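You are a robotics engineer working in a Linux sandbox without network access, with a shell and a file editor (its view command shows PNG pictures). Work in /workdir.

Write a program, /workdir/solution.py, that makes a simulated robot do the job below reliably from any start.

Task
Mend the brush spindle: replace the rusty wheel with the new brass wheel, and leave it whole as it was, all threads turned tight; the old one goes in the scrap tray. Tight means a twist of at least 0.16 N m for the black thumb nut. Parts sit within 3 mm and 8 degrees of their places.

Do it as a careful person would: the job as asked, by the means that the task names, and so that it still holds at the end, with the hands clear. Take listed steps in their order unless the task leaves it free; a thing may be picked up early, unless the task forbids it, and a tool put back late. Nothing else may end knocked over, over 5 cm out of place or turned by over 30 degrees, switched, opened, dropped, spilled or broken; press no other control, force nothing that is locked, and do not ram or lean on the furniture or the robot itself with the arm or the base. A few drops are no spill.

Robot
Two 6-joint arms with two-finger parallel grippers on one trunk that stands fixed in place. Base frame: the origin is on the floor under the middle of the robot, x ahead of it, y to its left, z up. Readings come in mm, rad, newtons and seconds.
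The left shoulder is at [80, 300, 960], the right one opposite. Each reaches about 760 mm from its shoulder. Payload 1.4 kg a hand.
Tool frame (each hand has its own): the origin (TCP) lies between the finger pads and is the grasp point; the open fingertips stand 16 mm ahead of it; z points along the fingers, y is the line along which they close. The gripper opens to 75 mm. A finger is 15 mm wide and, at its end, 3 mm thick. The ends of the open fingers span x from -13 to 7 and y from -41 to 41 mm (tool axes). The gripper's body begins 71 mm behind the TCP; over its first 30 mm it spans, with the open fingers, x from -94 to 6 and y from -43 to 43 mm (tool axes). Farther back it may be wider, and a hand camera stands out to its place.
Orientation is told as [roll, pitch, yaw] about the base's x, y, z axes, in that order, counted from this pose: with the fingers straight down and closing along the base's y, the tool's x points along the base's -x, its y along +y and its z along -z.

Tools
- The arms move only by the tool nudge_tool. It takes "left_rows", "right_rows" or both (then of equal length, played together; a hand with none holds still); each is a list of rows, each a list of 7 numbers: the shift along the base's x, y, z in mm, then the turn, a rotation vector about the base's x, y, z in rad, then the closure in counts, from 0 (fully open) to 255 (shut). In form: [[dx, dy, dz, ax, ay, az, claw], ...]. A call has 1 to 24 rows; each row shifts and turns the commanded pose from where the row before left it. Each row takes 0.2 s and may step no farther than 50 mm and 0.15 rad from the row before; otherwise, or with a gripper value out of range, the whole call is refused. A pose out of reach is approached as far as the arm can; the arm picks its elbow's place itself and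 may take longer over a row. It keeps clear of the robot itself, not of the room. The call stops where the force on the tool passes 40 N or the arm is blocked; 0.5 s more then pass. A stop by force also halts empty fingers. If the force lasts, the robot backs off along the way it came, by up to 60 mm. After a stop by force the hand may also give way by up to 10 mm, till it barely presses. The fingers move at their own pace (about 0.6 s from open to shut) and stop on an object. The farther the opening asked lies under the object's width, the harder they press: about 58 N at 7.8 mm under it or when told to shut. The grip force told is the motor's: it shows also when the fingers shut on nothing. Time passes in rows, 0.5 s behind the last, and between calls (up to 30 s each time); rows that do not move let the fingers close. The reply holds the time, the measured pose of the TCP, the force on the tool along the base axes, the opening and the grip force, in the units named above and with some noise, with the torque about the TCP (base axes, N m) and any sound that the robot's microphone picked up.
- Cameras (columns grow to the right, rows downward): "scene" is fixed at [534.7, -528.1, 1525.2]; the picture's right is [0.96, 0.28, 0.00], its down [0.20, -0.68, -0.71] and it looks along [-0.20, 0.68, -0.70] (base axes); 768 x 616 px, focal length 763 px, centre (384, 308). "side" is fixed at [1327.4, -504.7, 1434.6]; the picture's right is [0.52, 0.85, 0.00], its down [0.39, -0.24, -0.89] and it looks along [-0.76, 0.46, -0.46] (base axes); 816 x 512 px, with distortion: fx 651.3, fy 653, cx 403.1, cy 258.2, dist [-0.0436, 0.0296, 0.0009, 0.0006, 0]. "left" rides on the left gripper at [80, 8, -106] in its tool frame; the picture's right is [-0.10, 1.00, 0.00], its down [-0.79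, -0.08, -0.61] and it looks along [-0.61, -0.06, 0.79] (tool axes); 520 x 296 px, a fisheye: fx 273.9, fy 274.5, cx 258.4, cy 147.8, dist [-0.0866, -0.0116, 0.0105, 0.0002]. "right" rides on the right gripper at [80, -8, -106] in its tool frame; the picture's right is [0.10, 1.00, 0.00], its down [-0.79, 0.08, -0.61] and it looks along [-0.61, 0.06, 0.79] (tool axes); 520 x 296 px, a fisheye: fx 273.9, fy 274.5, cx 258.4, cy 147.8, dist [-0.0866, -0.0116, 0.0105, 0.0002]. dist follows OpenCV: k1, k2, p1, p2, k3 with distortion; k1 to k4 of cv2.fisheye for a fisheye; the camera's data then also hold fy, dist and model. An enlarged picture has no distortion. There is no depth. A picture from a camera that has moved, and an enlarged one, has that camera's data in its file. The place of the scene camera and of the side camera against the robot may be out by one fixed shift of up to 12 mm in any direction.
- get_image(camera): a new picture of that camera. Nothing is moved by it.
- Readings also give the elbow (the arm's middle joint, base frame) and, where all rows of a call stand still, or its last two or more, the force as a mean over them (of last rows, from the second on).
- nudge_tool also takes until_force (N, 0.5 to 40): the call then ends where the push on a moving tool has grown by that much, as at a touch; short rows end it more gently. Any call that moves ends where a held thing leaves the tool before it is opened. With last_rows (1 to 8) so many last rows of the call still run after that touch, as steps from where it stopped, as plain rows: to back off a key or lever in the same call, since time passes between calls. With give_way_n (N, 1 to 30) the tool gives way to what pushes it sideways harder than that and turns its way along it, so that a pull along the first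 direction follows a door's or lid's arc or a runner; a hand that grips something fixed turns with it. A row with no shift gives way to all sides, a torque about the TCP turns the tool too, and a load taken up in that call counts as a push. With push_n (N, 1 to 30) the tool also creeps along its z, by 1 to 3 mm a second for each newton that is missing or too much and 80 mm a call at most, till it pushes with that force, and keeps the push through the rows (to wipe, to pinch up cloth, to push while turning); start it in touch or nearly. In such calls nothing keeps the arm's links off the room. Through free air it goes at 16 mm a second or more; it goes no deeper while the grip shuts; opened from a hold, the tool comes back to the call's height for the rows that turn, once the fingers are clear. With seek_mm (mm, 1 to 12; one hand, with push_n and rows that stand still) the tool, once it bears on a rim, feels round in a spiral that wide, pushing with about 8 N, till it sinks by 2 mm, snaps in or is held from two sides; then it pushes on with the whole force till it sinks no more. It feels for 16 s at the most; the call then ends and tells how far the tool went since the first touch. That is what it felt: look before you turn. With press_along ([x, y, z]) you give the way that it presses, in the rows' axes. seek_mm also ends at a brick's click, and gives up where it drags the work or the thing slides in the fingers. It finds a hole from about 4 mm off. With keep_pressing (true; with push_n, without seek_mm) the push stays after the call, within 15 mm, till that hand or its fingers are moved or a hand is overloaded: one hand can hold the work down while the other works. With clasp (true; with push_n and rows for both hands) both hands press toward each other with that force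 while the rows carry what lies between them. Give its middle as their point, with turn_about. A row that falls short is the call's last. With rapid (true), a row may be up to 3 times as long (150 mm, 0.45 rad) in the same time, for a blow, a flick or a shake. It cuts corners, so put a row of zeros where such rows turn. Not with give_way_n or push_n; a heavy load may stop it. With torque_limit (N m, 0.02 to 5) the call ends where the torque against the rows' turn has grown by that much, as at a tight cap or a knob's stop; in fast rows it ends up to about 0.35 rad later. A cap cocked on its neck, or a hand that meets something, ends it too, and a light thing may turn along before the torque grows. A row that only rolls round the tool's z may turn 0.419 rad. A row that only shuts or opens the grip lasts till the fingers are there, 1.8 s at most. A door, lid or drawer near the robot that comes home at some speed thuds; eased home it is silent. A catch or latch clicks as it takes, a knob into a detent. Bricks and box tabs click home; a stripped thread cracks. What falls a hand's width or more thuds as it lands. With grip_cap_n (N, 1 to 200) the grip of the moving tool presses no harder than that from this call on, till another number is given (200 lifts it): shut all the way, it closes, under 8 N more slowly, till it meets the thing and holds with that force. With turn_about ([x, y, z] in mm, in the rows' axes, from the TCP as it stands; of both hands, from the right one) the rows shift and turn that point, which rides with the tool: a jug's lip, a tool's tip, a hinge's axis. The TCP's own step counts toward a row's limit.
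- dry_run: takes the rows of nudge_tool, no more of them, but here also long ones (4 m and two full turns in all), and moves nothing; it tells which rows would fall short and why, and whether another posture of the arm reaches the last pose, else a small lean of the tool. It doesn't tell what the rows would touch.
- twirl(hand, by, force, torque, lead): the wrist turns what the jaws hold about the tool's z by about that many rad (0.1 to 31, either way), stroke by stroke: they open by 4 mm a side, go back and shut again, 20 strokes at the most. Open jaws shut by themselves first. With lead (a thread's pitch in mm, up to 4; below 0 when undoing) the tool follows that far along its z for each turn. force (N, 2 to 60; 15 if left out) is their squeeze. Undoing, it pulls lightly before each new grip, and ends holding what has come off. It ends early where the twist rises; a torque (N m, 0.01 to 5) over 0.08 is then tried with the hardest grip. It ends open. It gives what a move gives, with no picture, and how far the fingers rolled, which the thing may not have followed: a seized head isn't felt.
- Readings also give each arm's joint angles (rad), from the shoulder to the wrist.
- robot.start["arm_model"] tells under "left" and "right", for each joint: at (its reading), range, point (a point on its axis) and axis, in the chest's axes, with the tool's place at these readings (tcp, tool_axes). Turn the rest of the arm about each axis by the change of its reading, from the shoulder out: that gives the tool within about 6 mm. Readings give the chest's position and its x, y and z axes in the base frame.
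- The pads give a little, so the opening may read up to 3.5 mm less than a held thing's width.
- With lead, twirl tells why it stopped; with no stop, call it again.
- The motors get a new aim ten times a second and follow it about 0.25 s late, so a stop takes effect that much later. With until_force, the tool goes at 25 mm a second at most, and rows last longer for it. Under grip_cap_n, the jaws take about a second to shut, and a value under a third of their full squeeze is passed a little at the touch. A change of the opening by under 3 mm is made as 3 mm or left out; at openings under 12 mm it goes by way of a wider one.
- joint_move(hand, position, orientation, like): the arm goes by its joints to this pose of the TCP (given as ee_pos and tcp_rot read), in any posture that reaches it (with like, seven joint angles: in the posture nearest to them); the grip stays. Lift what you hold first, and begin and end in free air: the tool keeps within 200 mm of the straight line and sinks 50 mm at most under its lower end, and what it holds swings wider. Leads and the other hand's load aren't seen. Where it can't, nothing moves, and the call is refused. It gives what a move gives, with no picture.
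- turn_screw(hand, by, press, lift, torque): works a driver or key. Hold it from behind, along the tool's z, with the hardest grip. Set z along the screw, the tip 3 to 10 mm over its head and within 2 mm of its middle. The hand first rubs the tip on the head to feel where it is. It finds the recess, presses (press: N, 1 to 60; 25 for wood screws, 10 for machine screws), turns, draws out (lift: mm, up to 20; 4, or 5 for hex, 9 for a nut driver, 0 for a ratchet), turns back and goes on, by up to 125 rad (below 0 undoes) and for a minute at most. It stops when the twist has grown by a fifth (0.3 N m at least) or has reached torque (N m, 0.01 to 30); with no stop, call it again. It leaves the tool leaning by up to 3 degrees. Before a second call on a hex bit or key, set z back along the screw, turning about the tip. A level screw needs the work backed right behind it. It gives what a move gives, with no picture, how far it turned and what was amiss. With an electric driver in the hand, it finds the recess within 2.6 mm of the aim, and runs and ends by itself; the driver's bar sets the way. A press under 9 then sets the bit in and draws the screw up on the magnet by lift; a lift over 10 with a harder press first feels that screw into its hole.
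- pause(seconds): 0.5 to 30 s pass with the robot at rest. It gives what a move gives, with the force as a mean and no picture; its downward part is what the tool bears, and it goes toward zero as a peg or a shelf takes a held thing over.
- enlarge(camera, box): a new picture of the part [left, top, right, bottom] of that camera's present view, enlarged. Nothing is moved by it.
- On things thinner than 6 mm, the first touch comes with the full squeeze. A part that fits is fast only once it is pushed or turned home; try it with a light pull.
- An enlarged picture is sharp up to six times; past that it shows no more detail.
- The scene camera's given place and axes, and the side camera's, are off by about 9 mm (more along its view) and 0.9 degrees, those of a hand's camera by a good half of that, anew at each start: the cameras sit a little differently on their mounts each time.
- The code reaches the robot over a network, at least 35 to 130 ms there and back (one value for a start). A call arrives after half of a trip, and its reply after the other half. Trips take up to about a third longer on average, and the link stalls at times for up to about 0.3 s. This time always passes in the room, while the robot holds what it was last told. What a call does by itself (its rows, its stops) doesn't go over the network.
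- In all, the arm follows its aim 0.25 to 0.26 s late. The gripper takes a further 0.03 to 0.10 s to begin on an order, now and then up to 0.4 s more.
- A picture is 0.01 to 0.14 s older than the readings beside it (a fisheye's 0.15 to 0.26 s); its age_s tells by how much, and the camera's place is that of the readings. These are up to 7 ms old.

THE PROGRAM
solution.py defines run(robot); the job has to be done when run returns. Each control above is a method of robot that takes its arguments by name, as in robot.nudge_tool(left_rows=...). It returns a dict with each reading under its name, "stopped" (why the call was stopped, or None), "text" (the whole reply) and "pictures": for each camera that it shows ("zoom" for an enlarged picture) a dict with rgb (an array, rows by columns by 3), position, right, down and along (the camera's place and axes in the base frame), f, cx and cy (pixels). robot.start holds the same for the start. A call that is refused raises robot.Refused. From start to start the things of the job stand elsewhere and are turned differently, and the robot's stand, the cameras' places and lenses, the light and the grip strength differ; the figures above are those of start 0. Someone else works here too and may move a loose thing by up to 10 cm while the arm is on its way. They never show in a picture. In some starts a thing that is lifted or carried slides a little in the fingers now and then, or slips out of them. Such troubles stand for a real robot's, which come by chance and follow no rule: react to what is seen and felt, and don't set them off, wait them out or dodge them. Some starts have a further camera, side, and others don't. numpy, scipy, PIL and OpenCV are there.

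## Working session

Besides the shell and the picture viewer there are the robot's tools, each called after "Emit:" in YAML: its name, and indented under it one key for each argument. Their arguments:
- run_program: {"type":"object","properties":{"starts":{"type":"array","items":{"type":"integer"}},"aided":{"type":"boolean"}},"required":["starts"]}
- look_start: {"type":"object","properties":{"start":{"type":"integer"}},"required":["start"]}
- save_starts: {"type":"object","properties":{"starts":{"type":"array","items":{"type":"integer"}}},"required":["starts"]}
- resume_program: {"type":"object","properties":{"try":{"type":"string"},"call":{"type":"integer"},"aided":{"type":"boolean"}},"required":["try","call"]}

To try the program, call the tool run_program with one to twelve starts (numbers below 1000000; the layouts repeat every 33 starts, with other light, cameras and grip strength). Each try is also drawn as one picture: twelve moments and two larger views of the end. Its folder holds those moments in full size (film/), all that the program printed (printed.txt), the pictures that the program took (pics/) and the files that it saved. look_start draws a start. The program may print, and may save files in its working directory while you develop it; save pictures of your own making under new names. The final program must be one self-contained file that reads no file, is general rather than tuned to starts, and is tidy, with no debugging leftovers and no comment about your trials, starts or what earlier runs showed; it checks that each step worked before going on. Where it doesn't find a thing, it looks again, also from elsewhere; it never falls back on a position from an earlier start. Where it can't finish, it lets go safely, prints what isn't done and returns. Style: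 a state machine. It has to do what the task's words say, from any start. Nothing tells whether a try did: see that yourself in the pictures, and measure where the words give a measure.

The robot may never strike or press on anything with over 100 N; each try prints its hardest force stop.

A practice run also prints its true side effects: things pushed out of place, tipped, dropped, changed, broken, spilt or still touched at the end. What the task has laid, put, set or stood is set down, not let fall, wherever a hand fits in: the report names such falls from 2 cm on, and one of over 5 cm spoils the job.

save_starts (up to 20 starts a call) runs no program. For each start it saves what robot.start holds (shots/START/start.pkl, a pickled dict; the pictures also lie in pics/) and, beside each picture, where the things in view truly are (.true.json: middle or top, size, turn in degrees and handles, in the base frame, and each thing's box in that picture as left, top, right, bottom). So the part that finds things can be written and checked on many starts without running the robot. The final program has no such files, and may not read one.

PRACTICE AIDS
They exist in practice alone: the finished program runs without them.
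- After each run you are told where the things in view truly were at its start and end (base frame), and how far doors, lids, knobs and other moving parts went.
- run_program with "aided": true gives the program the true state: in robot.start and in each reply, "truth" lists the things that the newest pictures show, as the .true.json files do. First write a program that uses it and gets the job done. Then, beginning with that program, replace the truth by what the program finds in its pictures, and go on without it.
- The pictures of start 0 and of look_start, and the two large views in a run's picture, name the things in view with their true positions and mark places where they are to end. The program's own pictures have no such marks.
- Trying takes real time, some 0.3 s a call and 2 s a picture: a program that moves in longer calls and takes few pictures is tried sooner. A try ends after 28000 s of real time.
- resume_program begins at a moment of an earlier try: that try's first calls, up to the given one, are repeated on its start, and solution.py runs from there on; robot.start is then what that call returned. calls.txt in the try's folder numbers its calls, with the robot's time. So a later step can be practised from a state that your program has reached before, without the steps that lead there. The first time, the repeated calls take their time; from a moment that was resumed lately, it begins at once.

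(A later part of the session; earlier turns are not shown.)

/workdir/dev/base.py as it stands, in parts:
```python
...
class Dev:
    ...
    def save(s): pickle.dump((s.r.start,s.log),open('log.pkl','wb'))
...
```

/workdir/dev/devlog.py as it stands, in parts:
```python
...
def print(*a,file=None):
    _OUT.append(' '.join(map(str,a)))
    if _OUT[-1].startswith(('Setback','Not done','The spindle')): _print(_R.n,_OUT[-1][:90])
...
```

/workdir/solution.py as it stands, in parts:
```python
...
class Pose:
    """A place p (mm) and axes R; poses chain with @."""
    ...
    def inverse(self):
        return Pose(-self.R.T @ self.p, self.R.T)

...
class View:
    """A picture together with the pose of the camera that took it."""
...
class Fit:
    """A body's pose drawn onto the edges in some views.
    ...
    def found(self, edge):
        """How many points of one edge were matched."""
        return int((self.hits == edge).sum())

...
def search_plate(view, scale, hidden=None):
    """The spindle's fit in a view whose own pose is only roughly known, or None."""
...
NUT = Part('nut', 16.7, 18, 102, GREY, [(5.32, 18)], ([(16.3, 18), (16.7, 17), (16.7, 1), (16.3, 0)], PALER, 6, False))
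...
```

```bash
cd /workdir; sed -n 1080,1610p solution.py
```

```text
    def find(self, part):
        """Searches for a part from one lookout after another; gives its pose."""
        for view in self.lookouts(self.places.pop(part, None)):
            pose = self.spot_part(part, view)
            if pose:
                return pose
        raise Setback('the %s is not in sight' % part.name)

    def pick(self, part, tilt):
        """Takes a part up from the bench, with the fingertips right down on what it lies on."""
        opening = min(2 * part.radius + 16, FULL_OPENING)
        self.grip(opening)
        for attempt in range(4):
            axis = self.find(part).R[:, 2] if attempt or part not in self.places else UP
            place = self.places[part]
            stance = self.stance(place, opening, max(tilt, self.least_tilt(place, place + UP * HOVER)), part, axis)
            self.travel(stance.shifted(UP * HOVER))
            seen = self.sight_part(part, place)
            if seen and flat_distance(seen.p, place) < 14 and (attempt or seen.lean < 0.12):
                break
        else:
            raise Setback('the %s does not stay in its place' % part.name)
        centre = seen.p
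        for attempt in range(3):
            if attempt:
                self.go(self.pose.shifted(UP * 14), pace=7)
            self.lower(stance.shifted((centre - place) * [1, 1, 0] - UP * 20))
            floor = self.tip - UP * FINGERTIP_HALF * np.sin(self.tilt)
            close = self.tilt < SEEING_TILT and self.sight_part(part, floor)
            centre = close.p if close else np.r_[centre[:2], floor[2]]
            if flat_distance(centre, floor) > 14:
                raise Setback('the %s is not between the fingers' % part.name)
            centred = abs((centre - floor) * [1, 1, 0] @ self.pose.R / [2.2, 4, 9]).max() < 1
            if centred and floor[2] < seen.p[2] + 6.5:
                break
        self.clasp(part, centre[2])
        del self.places[part]
        self.go(self.raised(self.pose, HOVER), pace=8)
        self.check_hold()

    def clasp(self, part, height, force=CARRY_GRIP):
        """Shuts the fingers on a part whose lower face is at that height."""
        self.grip(0, grip_cap_n=force)
        self.send([self.aim] * 2)
        if abs(self.opening - 2 * part.radius + 1) > 2.5 + (part is not NUT):
            self.grip(2 * part.radius + 14)
            raise Setback('the fingers missed the %s' % part.name)
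        self.held, self.hold = part, self.pose.inverse() @ Pose(self.tip * [1, 1, 0] + UP * height)

    def check_hold(self):
        """Measures how the load lies in the fingers; tells whether it could be seen."""
        part, guess = self.held, self.pose @ self.hold
        if self.opening < 2 * part.radius - 8:
            raise Setback('the %s has slipped out' % part.name)
        if self.hold.lean < np.pi - SEEING_TILT:
            return False
        view = self.look(guess.apply(part.outline(10)))
        plan = Plan(view, guess.p + UP * part.height, part.radius + 22, 1, self.behind_fingers)
        spots = [guess.p] + list(part_spots(plan, self.wood, part)[:2])
        for rock in (0, 0.25, -0.25, 0.5, -0.5):
            axes = rotation(self.pose.R[:, 1] * rock) @ guess.R
            starts = [Pose(spot + (guess.R - axes)[:, 2] * part.height, axes) for spot in spots]
            fits = [fit_part(view, part, start, [4, 4, 4, 0.15, 0.15, 0.15], self.behind_fingers) for start in starts]
            if any(fits):
                fit = max(filter(None, fits), key=lambda fit: fit.count)
                self.hold = self.pose.inverse() @ fit.pose
                return True
        return False

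    def carrying(self, point, turn=0.0):
        """The tool pose that has the load stand upright on a point."""
        axes = hand_axes(self.chain.heading(point) + turn, 0)
        axes = righting(axes @ self.hold.R[:, 2]) @ axes
        return Pose(point - axes @ self.hold.p, axes)

    def put(self, place, stance, gap):
        """Sets the load down on a place and opens the fingers by gap; gives whether it stood firm there."""
        part = self.held
        self.travel(stance.shifted(UP * HOVER))
        self.check_hold()
        self.lower(stance.shifted((place - (stance @ self.hold).p) * [1, 1, 0] - UP * OVERRUN))
        rest = self.pose @ self.hold
        height = min(rest.apply(part.outline(0))[:, 2].min(), self.tip[2]) - place[2]
        if height < 8:
            self.places[part] = rest.p * [1, 1, 0] + UP * place[2]
            self.let_go(gap)
        self.go(self.raised(self.pose, HOVER), pace=10)
        return self.held is None

    def let_go(self, gap=14):
        self.grip(2 * self.held.radius + gap)
        self.held = None

    def check_grip(self):
        """Eases off what holds the hand up. Where the load is lost, opens and notes where to look first."""
        if np.linalg.norm(self.aim.p - self.reading.p) > 18:
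            self.follow([self.pose])
        self.send([self.aim] * 3)
        if self.held and self.opening < 2 * self.held.radius - 8:
            self.places[self.held] = self.tip * [1, 1, 0] + UP * self.bench
            self.let_go()

    def rise(self):
        """Goes straight up till the hand is clear of what it worked on."""
        if self.bench is not None:
            near = flat_distance(self.tip, self.spindle.p) < 60
            self.go(self.raised(self.pose, TRAVEL if near else HOVER), pace=7)
        self.take_aim()

    def take_places(self, other):
        """Takes over where the other hand has seen the loose parts."""
        frames = self.spindle @ other.spindle.inverse()
        self.places = {part: frames.apply(place) for part, place in other.places.items()}


# ---------------------------------------------------------------- the job

OLD_STACK = [RUSTY_WHEEL, RED_WHEEL, FLANGE, NUT]
NEW_STACK = [BRASS_WHEEL, RED_WHEEL, FLANGE, NUT]
GRIP_DEPTH = {RUSTY_WHEEL: 1.5, BRASS_WHEEL: 1.5, RED_WHEEL: 3.8, FLANGE: 2.8, NUT: 5.0}
TWIST_GRIP = 30
TIGHT = 0.16
MOST_STATES, MOST_SETBACKS = 150, 14


class Job:
    """The state machine: each state does one step and gives the next state."""

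    def __init__(self, robot):
        self.left, self.right = Hand(robot, 'left'), Hand(robot, 'right')
        self.hand, self.part, self.stack = self.left, NUT, list(OLD_STACK)
        self.board = self.board_centre = self.tray = None
        self.scrapped = self.tight = False
        self.regrip = False  # the load is to be set down and taken anew
        self.redo = False  # the topmost part is to come off and go on anew
        self.briefed = True  # the working hand knows what the other has seen
        self.faults = (Setback, robot.Refused, ValueError, cv2.error)

    def run(self):
        state, setbacks = self.choose, 0
        for _ in range(MOST_STATES):
            try:
                state = state()
            except self.faults as setback:
                print('Setback:', setback)
                state, setbacks = self.recover, setbacks + 1
            if state is None:
                return
            if setbacks > MOST_SETBACKS:
                break
        self.give_up()

    def choose(self):
        """The next step, from what is on the shaft, in the hands and in the tray."""
        if self.board is None:
            return self.survey
        if self.right.held:
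            return self.lay_in_tray
        if self.left.held:
            wanted = self.stack + [self.part] == NEW_STACK[:len(self.stack) + 1]
            return self.mount if wanted and not self.regrip else self.park
        if RUSTY_WHEEL in self.stack or self.redo:
            self.part = self.stack[-1]
            return self.unscrew if self.part is NUT else self.take_off
        if not self.scrapped:
            self.part = RUSTY_WHEEL
            return self.take_scrap
        if self.stack != NEW_STACK:
            self.part = NEW_STACK[len(self.stack)]
            return self.fetch
        return self.finish if self.tight else self.tighten

    def use(self, hand):
        """Gives the bench over to one hand; the other draws back."""
        other = self.right if hand is self.left else self.left
        if self.hand is other:
            other.retire()
            self.hand, self.briefed = hand, False
        if not self.briefed:
            if hand.bench is None:
                hand.spindle = other.spindle
                hand.learn(4)
            else:
                hand.refind_spindle()
            hand.take_places(other)
            self.briefed = True
        return hand

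    # ---- getting to know the bench

    def survey(self):
        hand = self.left
        self.right.retire()
        hand.spot_spindle()
        hand.learn(7)
        self.board_centre, self.board = hand.spindle.p, False
        for view in itertools.islice(hand.lookouts(), 3):
            self.map_board(view)
            if BRASS_WHEEL not in hand.places:
                hand.spot_part(BRASS_WHEEL, view)
        return self.choose

    def map_board(self, view):
        """Notes where the view shows bare wood; gives the cells and how far each lies from all else."""
        plan = Plan(view, self.board_centre, 480, 4, self.left.covered)
        self.board = np.where(plan.seen, plan.tints(self.left.wood) == WOOD, self.board)
        return plan.points, 4 * ndimage.distance_transform_edt(ndimage.median_filter(self.board, 3))

    def free_place(self, part, cells, space):
        """A free place on the board: for the rusty wheel near the right arm, else near the spindle."""
        hand = self.left
        for other, place in hand.places.items():
            space = np.minimum(space, flat_distance(cells, place) - other.radius - 12)
        from_spindle, from_shoulder = (flat_distance(cells, p) for p in (hand.spindle.p, hand.chain.shoulder))
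        from_right = flat_distance(cells, self.right.chain.shoulder)
        if part is RUSTY_WHEEL:
            cost = from_right - 1.5 * np.minimum(space, 62)
        else:
            kept_free = 0 if self.scrapped else from_right[space > 45].min(initial=700) + 110
            cost = (from_spindle + 0.3 * from_shoulder - 2 * np.minimum(space, 66)
                    + 2 * np.maximum(kept_free - from_right, 0))
        cost = cost + 3 * np.maximum(150 - from_spindle, 0) + 3 * np.maximum(260 - from_shoulder, 0)
        cost[space < part.radius + 14] = np.inf
        while np.isfinite(cost.min()):
            place = cells.reshape(-1, 3)[cost.argmin()]
            pose = hand_at(place, hand.chain.heading(place), hand.tilt)
            if hand.reaches(pose.shifted(UP * (HOVER + 10)), pose.shifted(-UP * OVERRUN)):
                return place
            cost[flat_distance(cells, place) < 16] = np.inf
        raise Setback('there is no room for the %s' % part.name)

    # ---- taking apart

    def shaft_pose(self, height, turn=0.0):
        """The left tool's pose with the fingertips at a height on the spindle's axis."""
        hand = self.left
        tilt = hand.least_tilt(hand.spindle.p + UP * TRAVEL)
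        return hand_at(hand.spindle.p + UP * height, hand.chain.heading(hand.spindle.p) + turn, tilt)

    def swing(self):
        """How far the hand can turn about the shaft to either side."""
        swings = (swing for swing in (1.55, 1.4, 1.25)
                  if min(self.left.room(self.shaft_pose(TRAVEL, turn)) for turn in (swing, -swing)) > 0.02)
        return next(swings, 1.1)

    def straddle(self, part, turn=0.0):
        """Brings the open fingers round the topmost part; gives the part's height."""
        hand = self.left
        hand.grip(2 * part.radius + 14)
        if flat_distance(hand.tip, hand.spindle.p) < 6 and part is NUT and hand.tip[2] < hand.bench + STACK_TOP:
            hand.go(self.shaft_pose(hand.tip[2] - hand.spindle.p[2], turn))
        else:
            hand.travel(self.shaft_pose(TRAVEL, turn))
        height = hand.height_on_shaft(hand.track_spindle(), part)
        if height is None:
            raise Setback('the %s is not on the shaft' % part.name)
        goal = self.shaft_pose(height + GRIP_DEPTH[part], turn)
        if hand.pose.p[2] > goal.p[2] + 25:
            hand.go(goal.shifted(UP * 18), pace=10)
        if hand.pose.p[2] > goal.p[2] + 5 and hand.lower(goal.shifted(UP)) > 4:
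            raise Setback('the fingers do not get round the %s' % part.name)
        hand.settle(goal, 0.8)
        return height

    def twist(self, start, end):
        """Turns the gripped nut about the shaft, along its thread."""
        hand = self.left
        centre = hand.spindle.p * [1, 1, 0] + UP * hand.tip[2]
        tilt, heading = hand.tilt, hand.chain.heading(hand.spindle.p)
        turns = np.linspace(start, end, int(abs(end - start) / 0.14) + 2)[1:]
        hand.follow([hand_at(centre + UP * (turn - start) * PITCH / (2 * np.pi), heading + turn, tilt) for turn in turns])

    def comes_off(self):
        """Pulls lightly on the gripped nut; where it does not follow alone, eases off again."""
        hand = self.left
        aim, low, base = hand.aim, hand.tip[2], hand.spindle.p[2]
        while hand.tip[2] < low + 3 and hand.aim.p[2] < aim.p[2] + 13:
            hand.send([hand.aim.shifted(UP * 2)])
        if hand.tip[2] >= low + 3:
            hand.track_spindle()
            if hand.spindle.p[2] < base + 1.5:
                return True
            hand.lower(hand.pose.shifted(UP * (low - hand.tip[2])))
        else:
            hand.send([aim])
        return False

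    def unscrew(self):
        hand, swing, heights = self.left, self.swing(), []
        for _ in range(22):
            height = self.straddle(NUT, -swing)
            heights.append(height)
            stuck = len(heights) > 2 and height < min(heights[-3] + 0.6, SHAFT_TOP - 2)
            hand.clasp(NUT, hand.spindle.p[2] + height, TWIST_GRIP * (1 + stuck))
            self.twist(-swing, swing)
            if height + swing * PITCH / np.pi > SHAFT_TOP - 0.5 and self.comes_off():
                return self.lift_off
            hand.let_go()
        raise Setback('the nut does not come off')

    def take_off(self):
        hand, part = self.left, self.stack[-1]
        height = self.straddle(part)
        hand.clasp(part, hand.spindle.p[2] + height)
        return self.lift_off

    def lift_off(self):
        hand = self.left
        self.stack.pop()
        self.redo = False
        top = hand.raised(hand.pose, TRAVEL)
        hand.go(top.shifted((hand.spindle.p - (hand.pose @ hand.hold).p) * [1, 1, 0]), pace=6)
        hand.check_hold()
        hand.track_spindle()
        return self.choose

    def park(self):
        hand, part = self.left, self.left.held
        tilt = hand.tilt
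        place = self.free_place(part, *self.map_board(hand.look()))
        for _ in range(3):
            stance = hand.stance(place, 2 * part.radius + 14, tilt)
            stance = stance.shifted(UP * (place[2] - (stance @ hand.hold).p[2]))
            hand.travel(hand.raised(stance, 100))
            cells, space = self.map_board(hand.look())
            if space.ravel()[flat_distance(cells, place).argmin()] > part.radius + 10 and hand.put(place, stance, 14):
                self.regrip = False
                return self.choose
            space[flat_distance(cells, place) < 50] = 0
            place = self.free_place(part, cells, space)
        raise Setback('the %s cannot be set down' % part.name)

    # ---- the scrap

    def view_tray(self, place):
        """Views the tray from close by; gives its place, or None where it is not near there."""
        hand = self.right
        for _ in range(3):
            pose = None if place is None else hand.viewpoint(place, 0, 0.7, 140)
            if pose is None:
                break
            hand.travel(pose)
            before, place = place, tray_place(hand.look(), hand.spindle.p, hand.wood, hand.hidden)
            if place is not None and flat_distance(place, before) < 25:
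                return place
        return None

    def find_tray(self):
        hand = self.right
        hints = (tray_place(view, hand.spindle.p, hand.wood, hand.hidden) for view in hand.lookouts())
        for hint in itertools.chain([self.tray], hints):
            self.tray = self.view_tray(hint)
            if self.tray is not None:
                return
        raise Setback('the scrap tray is not in sight')

    def take_scrap(self):
        hand = self.use(self.right)
        if self.tray is None:
            self.find_tray()
        tilt = hand.least_tilt(self.tray, self.tray + UP * HOVER) - 0.05
        try:
            hand.pick(RUSTY_WHEEL, tilt)
        except OutOfReach:
            return self.fetch
        return self.choose

    def lay_in_tray(self):
        hand = self.right
        self.find_tray()
        tilt = max(np.pi - hand.hold.lean, hand.least_tilt(self.tray, self.tray + UP * HOVER))
        stance = hand_at(self.tray, hand.chain.heading(self.tray), tilt)
        if not hand.put(self.tray, stance.shifted(self.tray - (stance @ hand.hold).p), 8):
            raise Setback('the rusty wheel does not go into the tray')
        return self.check_scrap

    def check_scrap(self):
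        hand = self.right
        hand.grip(FULL_OPENING)
        self.find_tray()
        wheel = hand.sight_part(RUSTY_WHEEL, hand.places[RUSTY_WHEEL])
        if wheel is None or flat_distance(self.tray, wheel.p) > 32 or wheel.lean > 0.15:
            raise Setback('the rusty wheel does not lie in the tray')
        self.scrapped = True
        return self.choose

    # ---- putting together

    def fetch(self):
        hand = self.use(self.left)
        hand.pick(self.part, hand.least_tilt(hand.spindle.p + UP * TRAVEL))
        return self.choose

    def mount(self):
        hand, part = self.left, self.left.held
        turn = self.swing() if part is NUT else 0
        self.regrip = True
        hand.travel(hand.carrying(hand.spindle.p + UP * TRAVEL, turn))
        hand.track_spindle()
        seen = hand.check_hold()
        tip = hand.hold.inverse().apply(FINGERTIP)
        if not seen or (hand.pose @ hand.hold).lean > 0.14 or np.hypot(*tip[:2]) > 5 or not 0 < tip[2] < 7:
            raise Setback('the %s has slid in the fingers' % part.name)
        seat = SHAFT_TOP - 2 if part is NUT else part.seat
        for shift in [np.zeros(3)] + list(circle(1.2, 0, 4)) + list(circle(2.2, 0, 7)):
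            def pose(height):
                return hand.carrying(hand.spindle.p + shift + UP * height, turn)
            hand.lower(pose(SHAFT_TOP + 3))
            left = hand.lower(pose(seat - 6), 0.4) - 6
            if left < (2.2 if part is NUT else 3):
                break
            hand.go(pose(SHAFT_TOP + 18), pace=8)
            hand.check_hold()
        else:
            raise Setback('the %s does not go onto the shaft' % part.name)
        self.regrip = False
        if part is NUT:
            return self.start_thread
        hand.let_go()
        self.stack.append(part)
        hand.go(self.shaft_pose(TRAVEL), pace=10)
        if hand.height_on_shaft(hand.track_spindle(), part) != part.seat:
            raise Setback('the %s is not on its seat' % part.name)
        return self.choose

    def start_thread(self):
        hand, swing = self.left, self.swing()
        self.twist(swing, -swing)
        if self.comes_off():
            raise Setback('the nut has not caught the thread')
        hand.let_go()
        self.stack.append(NUT)
        return self.choose

    def tighten(self):
        hand, swing, idle = self.left, self.swing(), []
        for _ in range(22):
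            height = self.straddle(NUT, swing)
            hand.clasp(NUT, hand.spindle.p[2] + height, TWIST_GRIP)
            near = height < NUT.seat + 1.5
            turns, twists = np.linspace(swing, -swing, 16 if near else 4), []
            for start, end in zip(turns, turns[1:]):
                self.twist(start, end)
                twists.append(hand.twist)
                if near and sum(twist > np.median(idle or [0.08]) + TIGHT for twist in twists) >= 3:
                    self.tight = True
                    break
            idle += [] if near else twists
            hand.let_go()
            if self.tight:
                return self.choose
        raise Setback('the nut does not get tight')

    def finish(self):
        hand = self.left
        hand.go(self.shaft_pose(TRAVEL), pace=10)
        height = hand.height_on_shaft(hand.track_spindle(), NUT)
        if height is None or abs(height - NUT.seat) > 1:
            self.tight = height is None
            raise Setback('the nut is not on its seat')
        hand.retire()
        print('The spindle is mended and the rusty wheel lies in the scrap tray.')
        return None

    # ---- when a step fails

    def come_free(self):
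        """Lifts the working hand clear; a nut that is still on the thread stays there."""
        hand = self.hand
        hand.check_grip()
        if hand.held is NUT and flat_distance(hand.tip, hand.spindle.p) < 10 and (
                hand.tip[2] < hand.spindle.p[2] + STACK_TOP and not self.comes_off()):
            hand.let_go()
        hand.rise()
        self.stack = [part for part in self.stack if part is not hand.held]

    def recover(self):
        """Finds out where the spindle and the part that was being handled now are."""
        hand = self.hand
        self.come_free()
        if self.board is None or hand is self.right:
            return self.choose
        hand.refind_spindle()
        if hand.held:
            return self.choose
        self.regrip = False
        hand.grip(FULL_OPENING)
        on_shaft = hand.height_on_shaft(self.view_shaft(), self.part) is not None
        if on_shaft:
            hand.places.pop(self.part, None)
        else:
            hand.find(self.part)
        self.stack = [part for part in self.stack if part is not self.part] + [self.part] * on_shaft
        self.redo = on_shaft and self.part is not NUT
        if on_shaft or (self.part is RUSTY_WHEEL and flat_distance(hand.places[self.part], hand.spindle.p) > 130):
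            return self.choose
        return self.fetch

    def view_shaft(self):
        """A view from right above the shaft, from the first side on which nothing covers the plate."""
        for turn in (0, 0.9, -0.9):
            self.left.travel(self.shaft_pose(TRAVEL, turn))
            with contextlib.suppress(Setback):
                return self.left.track_spindle()
        raise Setback('the spindle is not where it was')

    def give_up(self):
        hand = self.hand
        for step in (self.come_free, self.set_down, hand.retire):
            try:
                step()
            except self.faults as setback:
                print('Setback:', setback)
        undone = ['lay the rusty wheel in the scrap tray'] * (not self.scrapped)
        undone += ['take the %s off' % part.name for part in self.stack[::-1] if RUSTY_WHEEL in self.stack]
        undone += ['mount the ' + part.name for part in NEW_STACK if part not in self.stack or RUSTY_WHEEL in self.stack]
        print('Not done:', ', '.join(undone + ['tighten the nut']))

    def set_down(self):
        """Puts down whatever the working hand holds, on the board."""
        hand = self.hand
        if hand.held and hand is self.left:
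            self.park()
        elif hand.held:
            hand.lower(hand.pose.shifted(UP * (hand.bench - 20 - hand.tip[2])))
            hand.let_go()


def run(robot):
    Job(robot).run()
```

```bash
cd /workdir/runs/030_start103; wc -l calls.txt; cut -c1-110 calls.txt | sed -n 30,260p | awk '{print}' | grep -v nudge | head -80; ls pics | head -80 | tr '\n' ' '
```

```text
912 calls.txt
30 29.3 s get_image
31 29.9 s enlarge
32 30.0 s dry_run
34 32.6 s get_image
35 32.8 s dry_run
37 36.4 s get_image
40 40.8 s enlarge
55 62.9 s enlarge
64 79.5 s enlarge
73 96.2 s enlarge
82 112.7 s enlarge
94 131.8 s enlarge
97 135.0 s dry_run
99 138.8 s enlarge
102 142.0 s enlarge
105 147.2 s enlarge
120 168.7 s enlarge
128 184.4 s enlarge
131 187.5 s dry_run
134 192.4 s enlarge
137 195.6 s enlarge
140 200.7 s enlarge
156 222.8 s enlarge
159 225.9 s dry_run
162 230.7 s enlarge
165 233.9 s enlarge
168 239.3 s enlarge
184 261.4 s enlarge
192 277.3 s enlarge
195 280.4 s dry_run
198 285.2 s enlarge
201 288.5 s enlarge
204 293.8 s enlarge
218 309.8 s enlarge
220 311.4 s enlarge
221 311.6 s enlarge
222 311.7 s get_image
223 311.8 s dry_run
224 311.9 s dry_run
226 315.9 s get_image
228 317.4 s enlarge
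246 330.5 s dry_run
253 341.0 s enlarge
000_left.json 000_left.png 000_right.json 000_right.png 000_scene.json 000_scene.png 000_side.json 000_side.png 002_left.json 002_left.png 003_zoom.json 003_zoom.png 008_zoom.json 008_zoom.png 009_zoom.json 009_zoom.png 012_zoom.json 012_zoom.png 013_zoom.json 013_zoom.png 017_zoom.json 017_zoom.png 020_zoom.json 020_zoom.png 024_zoom.json 024_zoom.png 028_zoom.json 028_zoom.png 031_zoom.json 031_zoom.png 035_left.json 035_left.png 036_zoom.json 036_zoom.png 039_left.json 039_left.png 043_left.json 043_left.png 046_zoom.json 046_zoom.png 065_zoom.json 065_zoom.png 076_zoom.json 076_zoom.png 087_zoom.json 087_zoom.png 098_zoom.json 098_zoom.png 112_zoom.json 112_zoom.png 118_zoom.json 118_zoom.png 122_zoom.json 122_zoom.png 125_zoom.json 125_zoom.png 142_zoom.json 142_zoom.png 152_zoom.json 152_zoom.png 158_zoom.json 158_zoom.png 162_zoom.json 162_zoom.png 165_zoom.json 165_zoom.png 183_zoom.json 183_zoom.png 190_zoom.json 190_zoom.png 193_zoom.json 193_zoom.png 196_zoom.json 196_zoom.png 214_zoom.json 214_zoom.png 223_zoom.json 223_zoom.png 229_zoom.json 229_zoom.png 
```

```bash
cd /workdir/runs/030_start103; python3 - <<'E'
from PIL import Image, ImageDraw
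import glob
names=['046','065','076','087','098','112','122','125','142','152','162','165','183','193','196','214','223','229']
fs=sorted(glob.glob('pics/*_zoom.png'))
W,H=400,300
sel=[f for f in fs if 46<=int(f[5:8])<=250 and f[8]=='_'][:24]
im=Image.new('RGB',(W*4,H*6))
for i,f in enumerate(sel):
    a=Image.open(f); a.thumbnail((W,H)); im.paste(a,(i%4*W,i//4*H)); ImageDraw.Draw(im).text((i%4*W+4,i//4*H+4),f[5:8],fill=(255,255,0))
im.save('/tmp/m103.png')
E
```

```text
(no output)
```

View /tmp/m103.png

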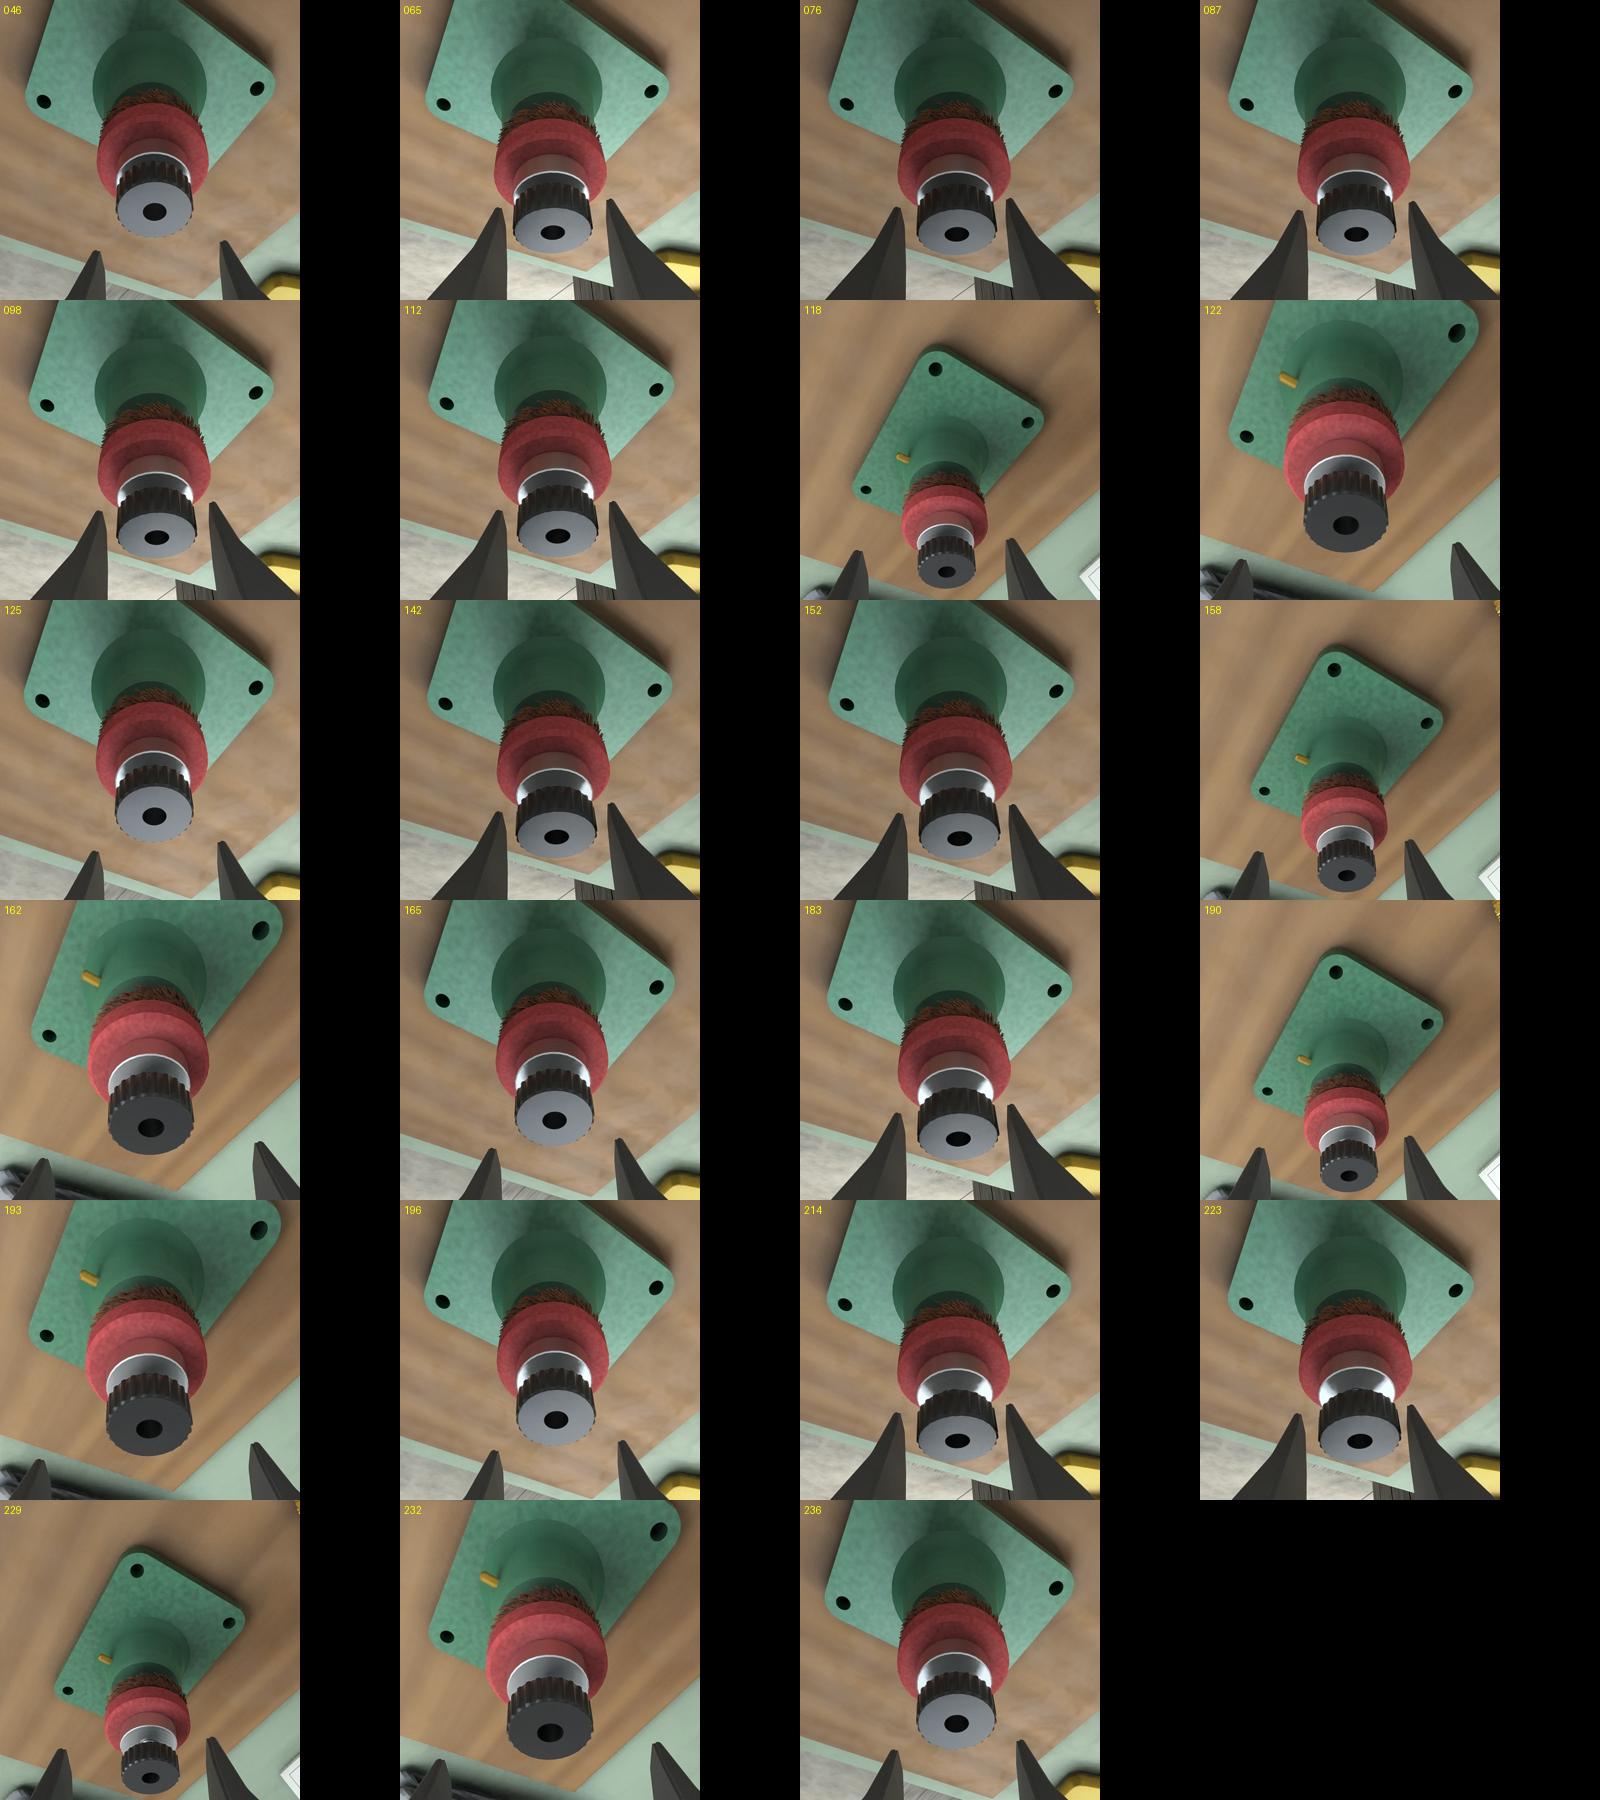

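```bash
cd /workdir; cat > /tmp/t103.py <<'E'
import sys, json, numpy as np
sys.path.insert(0,'/workdir')
from PIL import Image
import solution as S
def load(n, run='030_start103'):
    d=json.load(open(f'/workdir/runs/{run}/pics/{n}_zoom.json'))
    d['rgb']=np.array(Image.open(f'/workdir/runs/{run}/pics/{n}_zoom.png').convert('RGB'))
    return d
for n in ['065','076','087','098','112','142','152','183','214','223','236']:
    d=load(n); v=S.View(d)
    fit=None
    for sc in (1.0,1.3,1.6,2.0,2.5,0.8):
        fit=S.search_plate(v, sc*d['f']/230)
        if fit: break
    if not fit:
        print(n,'no plate', list(d.keys())); continue
    sp=fit.pose
    out=[]
    for h in (102,105,108,111):
        f=S.Fit([v],S.NUT.edges,sp@S.Pose(S.UP*h),[3,3,4,0.002,0.002,1e-6],(2.5,1.5,0.8,0.5),None,0.4)
        out.append((f.found(0),f.found(1),round((sp.inverse()@f.pose).p[2],1)))
    print(n,fit.count,out)
E
python3 /tmp/t103.py; cat runs/030_start103/pics/112_zoom.json | head -c 600
```

```text
065 95 [(48, 19, np.float64(102.6)), (48, 19, np.float64(102.7)), (3, 21, np.float64(106.6)), (11, 12, np.float64(110.7))]
076 96 [(48, 19, np.float64(102.8)), (48, 19, np.float64(103.1)), (1, 17, np.float64(107.3)), (11, 11, np.float64(110.7))]
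087 96 [(48, 25, np.float64(103.5)), (48, 21, np.float64(104.0)), (2, 19, np.float64(107.6)), (10, 13, np.float64(111.7))]
098 96 [(48, 14, np.float64(104.2)), (48, 12, np.float64(104.4)), (1, 20, np.float64(107.6)), (11, 10, np.float64(111.7))]
112 95 [(0, 16, np.float64(101.1)), (48, 10, np.float64(105.1)), (2, 21, np.float64(108.4)), (1, 21, np.float64(110.0))]
142 95 [(0, 14, np.float64(101.0)), (48, 11, np.float64(105.8)), (48, 9, np.float64(106.0)), (1, 18, np.float64(110.4))]
152 95 [(0, 16, np.float64(101.1)), (48, 9, np.float64(106.6)), (48, 9, np.float64(106.7)), (2, 21, np.float64(110.7))]
183 94 [(0, 18, np.float64(100.6)), (48, 10, np.float64(107.2)), (48, 9, np.float64(107.4)), (2, 19, np.float64(110.6))]
214 95 [(0, 20, np.float64(101.2)), (48, 15, np.float64(107.8)), (48, 15, np.float64(107.9)), (10, 15, np.float64(109.5))]
223 94 [(0, 17, np.float64(101.4)), (2, 4, np.float64(105.4)), (48, 8, np.float64(108.8)), (48, 8, np.float64(109.1))]
236 94 [(0, 13, np.float64(101.3)), (48, 24, np.float64(108.6)), (48, 23, np.float64(108.8)), (48, 23, np.float64(109.0))]
{"position": [537.2, 331.5, 955.2], "right": [0.9695, -0.2389, 0.0555], "down": [-0.1856, -0.567, 0.8026], "along": [-0.1603, -0.7883, -0.594], "f": 542.4, "cx": 263.8, "cy": 396.6, "age_s": 0.25}
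```

```bash
cd /workdir/dev; ls; cat hh.py; cat build.py; cat final.py; cat ed1.py 2>/dev/null | head -30; cat devlog.py 2>/dev/null | head -80; ls ../runs/*/log.pkl | wc -l
```

```text
an1.py
an2.py
an3.py
base.py
build.py
cal.py
col1.py
col2.py
devlog.py
ed1.py
exp1.py
exp2.py
exp3.py
exp4.py
exp5.py
exp6.py
final.py
fing1.py
fing2.py
fit1.py
g1.py
g2.py
g3.py
g4.py
g5.py
geo1.py
geo2.py
hh.py
kin.py
lib.py
mkdrop.sh
nutev.py
nutev2.py
old_p3.py
p1_geom.py
p2_fit.py
p3_arm.py
p4_parts.py
p5_hand.py
p5_job0.py
p6_job.py
plot.py
poses.pkl
r1.py
r2.py
r3.py
r3x.py
r4.py
r4x.py
shw.py
sp1.py
sp2.py
sp3.py
sp4.py
sp5.py
t1.py
tw1.py
trace=lambda *a,**k:print('   ',*a)
exec(open('/workdir/dev/lib.py').read()); exec(open('/workdir/dev/p5_hand.py').read())
def hand_of(v,x):
    h=object.__new__(Hand); tool=Pose(*x['tool'])
    class H(Hand): pose=tool
    h.__class__=H; h.opening=x['opening']; h.spindle=Pose(*x['spindle']); h.wood=x['wood']; h.mount=tool.inverse()@Pose(*x['cam'])
    h.held=next((p for p in(RUSTY_WHEEL,BRASS_WHEEL,RED_WHEEL,FLANGE,NUT) if p.name==x['held']),None); h.hold=x['hold'] and Pose(*x['hold']); h.bench=h.spindle.p[2]; h.places={}
    return h
def load(run): return pickle.load(open(f'/workdir/runs/{run}/log.pkl','rb'))
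def calls(run,a,b,side='left',who=None):
    st,log,D,snap=load(run); n0=min(snap)
    for i,l in enumerate(log):
        n=i+1+n0
        if a<=n<=b:
            o=l[3]
            if l[0]=='nudge_tool':
                r=np.array(l[2].get(side+'_rows',[[0]*7])); T=[(t['centre'],t['yaw'],t['tilt']) for t in o.get('truth',[]) if who and who in t['name'] and 'centre' in t]
                print(n,len(r),r.sum(0)[:6],'->',o[side+'_ee_pos'],np.degrees(o[side+'_tcp_rot']).round(0),'F',o[side+'_ft_force'],'op',o[side+'_opening'],o.get('stopped') or '',T[:1] or '')
            else: print(n,l[0],o['text'][:150] if l[0]=='dry_run' else '')
def joints(run,side='left'):
    """per nudge: n, tag, rows, commanded joints, read joints, aim, reading"""
    st,log,D,snap=load(run)
    class R: start=st
    h=Hand(R,side); aim=h.reading; out=[]
    for i,l in enumerate(log):
        if side+'_ee_pos' in l[3]: h.note(l[3])
        if l[0]=='nudge_tool' and side+'_rows' in l[2]:
            for r in l[2][side+'_rows']: aim=aim.changed(np.array(r[:6]))
            if l[3]['stopped']: aim=h.reading
            out.append((i+1,l[1],len(l[2][side+'_rows']),h.chain.solve(aim,h.angles),h.angles,aim,h.reading))
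        if l[0]=='joint_move' and l[2]['hand']==side: aim=Pose(l[2]['position'],aim.R)
    return out
import sys,pickle,zlib,base64
# build.py [run_dir call [extra.py]]
src=''.join(open('/workdir/dev/'+f).read() for f in['p1_geom.py','p2_fit.py','p4_parts.py','p3_arm.py','p5_hand.py','p6_job.py','devlog.py'])
a=sys.argv[1:]
if len(a)>=2:
    st,log,D,snap=pickle.load(open(f'/workdir/runs/{a[0]}/log.pkl','rb')); n=int(a[1]); name,state=snap[n]
    src+='\nRESUME=%r\n'%base64.b64encode(zlib.compress(pickle.dumps((n,name,state,['scene','side','left','right'])))).decode(); a=a[2:]
for f in a: src+='\n'+open('/workdir/dev/'+f).read()
open('/workdir/solution.py','w').write(src); compile(src,'s','exec')
import ast
HEAD='''"""Mends the brush spindle: the rusty wheel goes into the scrap tray, the brass wheel takes its place.

Each arm first learns its own errors from pictures of the spindle's base plate. The left hand
unscrews the thumb nut and sets nut, flange, red wheel and rusty wheel down on the board; the
right hand lays the rusty wheel in the tray; the left hand threads brass wheel, red wheel and
flange onto the shaft and screws the nut down tight. Job, at the end, is the state machine.
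Lengths are in mm, angles in rad, forces in N and twists in N m.
"""
'''
src=''.join(open('/workdir/dev/'+f).read() for f in['p1_geom.py','p2_fit.py','p4_parts.py','p3_arm.py','p5_hand.py','p6_job.py'])
drop=set()
for n in ast.walk(ast.parse(src)):
    if isinstance(n,ast.Expr) and isinstance(n.value,ast.Call) and getattr(n.value.func,'id','')=='trace': drop|=set(range(n.lineno,n.end_lineno+1))
src=HEAD+'\n'.join(l for i,l in enumerate(src.split('\n'),1) if i not in drop)
for a,b in (("def run(self, state=None):","def run(self):"),("state or self.choose, 0","self.choose, 0"),("MOST_SETBACKS = 150, 8","MOST_SETBACKS = 150, 14")):
    assert src.count(a)==1,a; src=src.replace(a,b)
assert 'trace' not in src
compile(src,'s','exec'); open('/workdir/solution.py','w').write(src.rstrip('\n')+'\n')
def sub(f,a,b,n=1):
    s=open(f).read(); assert s.count(a)==n,(f,s.count(a),a); open(f,'w').write(s.replace(a,b))


# ---- development only
import pickle as _pickle, traceback as _tb, sys as _sys, base64 as _b64, zlib as _zl
np.set_printoptions(precision=2,suppress=True,linewidth=190)
class _Logged:
    def __init__(s,robot): s._r=robot; s.start=robot.start; s.Refused=robot.Refused; s.log=[]; s.tag=''; s.last=robot.start; s.truth={}; s.job=None; s.n=0
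    def __getattr__(s,name):
        def call(**k):
            if len(s.log)>=LIMIT: raise RuntimeError('dev call limit')
            o=getattr(s._r,name)(**k); s.n+=1
            if 'left_ee_pos' in o: s.last=o
            for t in o.get('truth',[]):
                if 'centre' in t and any(w in t['name'] for w in('wheel','flange','thumb nut','green brush','scrap tray')): s.truth[t['name']]=t
            extra=None
            if s.job and k.get('camera') in('left','right'):
                h=getattr(s.job,k['camera']); c=h.pose@h.mount
                extra=dict(cam=(c.p,c.R),tool=(h.pose.p,h.pose.R),opening=h.opening,spindle=h.spindle and (h.spindle.p,h.spindle.R),wood=h.wood,held=h.held and h.held.name,hold=h.hold and (h.hold.p,h.hold.R),by=[f.name for f in _tb.extract_stack()[-6:-1]],truth=dict(s.truth))
            if o.get('stopped'): print('   !! stopped',s.n,o['stopped'])
            for key in o:
                if 'sound' in key or 'heard' in key: print('   !! sound',s.n,o[key])
            s.log.append((name,s.tag,k,{a:b for a,b in o.items() if a!='pictures'},o['pictures'],extra))
            return o
        return call
_R=None; _SNAP={}; LIMIT=1400
def _enc(x):
    if isinstance(x,Part): return ('Part',x.name)
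    if isinstance(x,_Logged): return ('Robot',)
    if isinstance(x,tuple) and Setback in [v for v in x if isinstance(v,type)]: return ('Val',None)
    if isinstance(x,(Pose,Chain,Hand,Job)): return ('Obj',type(x).__name__,{k:_enc(v) for k,v in x.__dict__.items() if k not in('finger_matches',)})
    if isinstance(x,dict): return ('Dict',[(_enc(k),_enc(v)) for k,v in x.items()])
    if isinstance(x,list): return ('List',[_enc(v) for v in x])
    if isinstance(x,np.ndarray) and x.ndim==3: return ('Zeros',x.shape)
    return ('Val',x)
def _dec(x):
    k=x[0]
    if k=='Part': return next(p for p in OLD_STACK+NEW_STACK if p.name==x[1])
    if k=='Robot': return _R
    if k=='Obj':
        o=object.__new__(globals()[x[1]]); o.__dict__.update({a:_dec(b) for a,b in x[2].items()})
        if x[1]=='Hand': o.finger_matches=[]
        return o
    if k=='Dict': return {_dec(a):_dec(b) for a,b in x[1]}
    if k=='List': return [_dec(v) for v in x[1]]
    if k=='Zeros': return np.zeros(x[1],np.uint8)
    return x[1]
def trace(*a,job=None):
    if job:
        _R.job=job; _R.tag=a[1]
        if a[1]=='choose': return
        _SNAP[_R.n]=(a[1],_enc(job))
        print('==',_R.n,'t=%.0f'%_R.last['t'],a[1],[p.name.split()[0] for p in job.stack],job.hand.held and job.hand.held.name, [x[1:] for x in show(job.part.name.split()[0].replace('nut','black').replace('flange','silver'))])
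    else: print('  ',_R.n,*[round(float(v),2) if isinstance(v,(float,np.floating)) else v for v in a])
def show(*names):
    return [(n.split()[0],t['centre'],t['yaw'],t['tilt']) for n,t in _R.truth.items() if any(n.startswith(m) for m in names)]
_run=run
_OUT=[]; _print=print
def print(*a,file=None):
    _OUT.append(' '.join(map(str,a)))
    if _OUT[-1].startswith(('Setback','Not done','The spindle')): _print(_R.n,_OUT[-1][:90])
def run(robot):
    global _R
    _R=r=_Logged(robot)
    try:
        if 'RESUME' in globals():
            n,name,state,cams=_pickle.loads(_zl.decompress(_b64.b64decode(RESUME))); r.n=n
            job=r.job=_dec(state); job.faults=(Setback,r.Refused); job.hand=getattr(job,job.hand.side) if hasattr(job,'hand') else job.left; r.start=dict(robot.start,pictures={c:None for c in cams})
            if 'resumed' in globals(): resumed(r,job,name)
            else: job.run(getattr(job,name))
        else: _run(r)
    except Exception: print(_tb.format_exc()); _print(_OUT[-1][-200:])
    finally: open('trace.txt','w').write('\n'.join(_OUT)+'\n'); _pickle.dump((robot.start,r.log,globals().get('DEV'),_SNAP),open('log.pkl','wb'))
58
```

```bash
cd /workdir/dev; grep -n "PALER\|signed" p*.py; ls ../runs/*/log.pkl | sed 's/.*runs\///; s/\/log.pkl//' | tr '\n' ' '
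```

```text
p2_fit.py:8:PALER = np.array([0.2, 0.3, 0.5])
p2_fit.py:13:    mix of colours that rises outward there (either way, where signed is false)."""
p2_fit.py:18:    def add(self, points, along, outward, mix, least, signed=True):
p2_fit.py:21:                          + [np.full(n, v) for v in (least, signed, len(self.parts))])
p2_fit.py:27:    def add_outline(self, eye, corners, pick, mix, least, signed=True):
p2_fit.py:33:        self.add(radial * chosen[:, :1] + UP * chosen[:, 1:], np.cross(UP, radial), radial, mix, least, signed)
p2_fit.py:47:        points, along, outward, mix, least, signed, group = edges.arrays()
p2_fit.py:62:        slope = np.where(signed[keep, None], slope, abs(slope))
p4_parts.py:40:FLANGE = Part('flange', 18, 12, 90, GREY, [(6.6, 11.5), (7.1, 12)], ([(17.3, 12), (18, 11.3)], PALER, 6, False))
p4_parts.py:41:NUT = Part('nut', 16.7, 18, 102, GREY, [(5.32, 18)], ([(16.3, 18), (16.7, 17), (16.7, 1), (16.3, 0)], PALER, 6, False))
004_start0 004_start2 005_start2 006_start2 007_start0 008_start0 009_start0 010_start0 012_start0 013_start0 014_start0 015_start12 015_start13 015_start22 015_start24 015_start4 015_start6 016_start1 016_start12 016_start13 016_start22 016_start3 016_start5 017_start10 017_start11 017_start14 017_start15 017_start16 017_start17 017_start18 017_start19 017_start22 017_start7 017_start8 017_start9 018_start20 018_start21 018_start22 018_start23 018_start25 018_start26 018_start27 018_start28 018_start29 018_start30 018_start31 018_start32 019_start20 020_start20 021_start20 022_start20 023_start20 024_start20 025_start20 026_start20 027_start20 028_start20 029_start20 
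```

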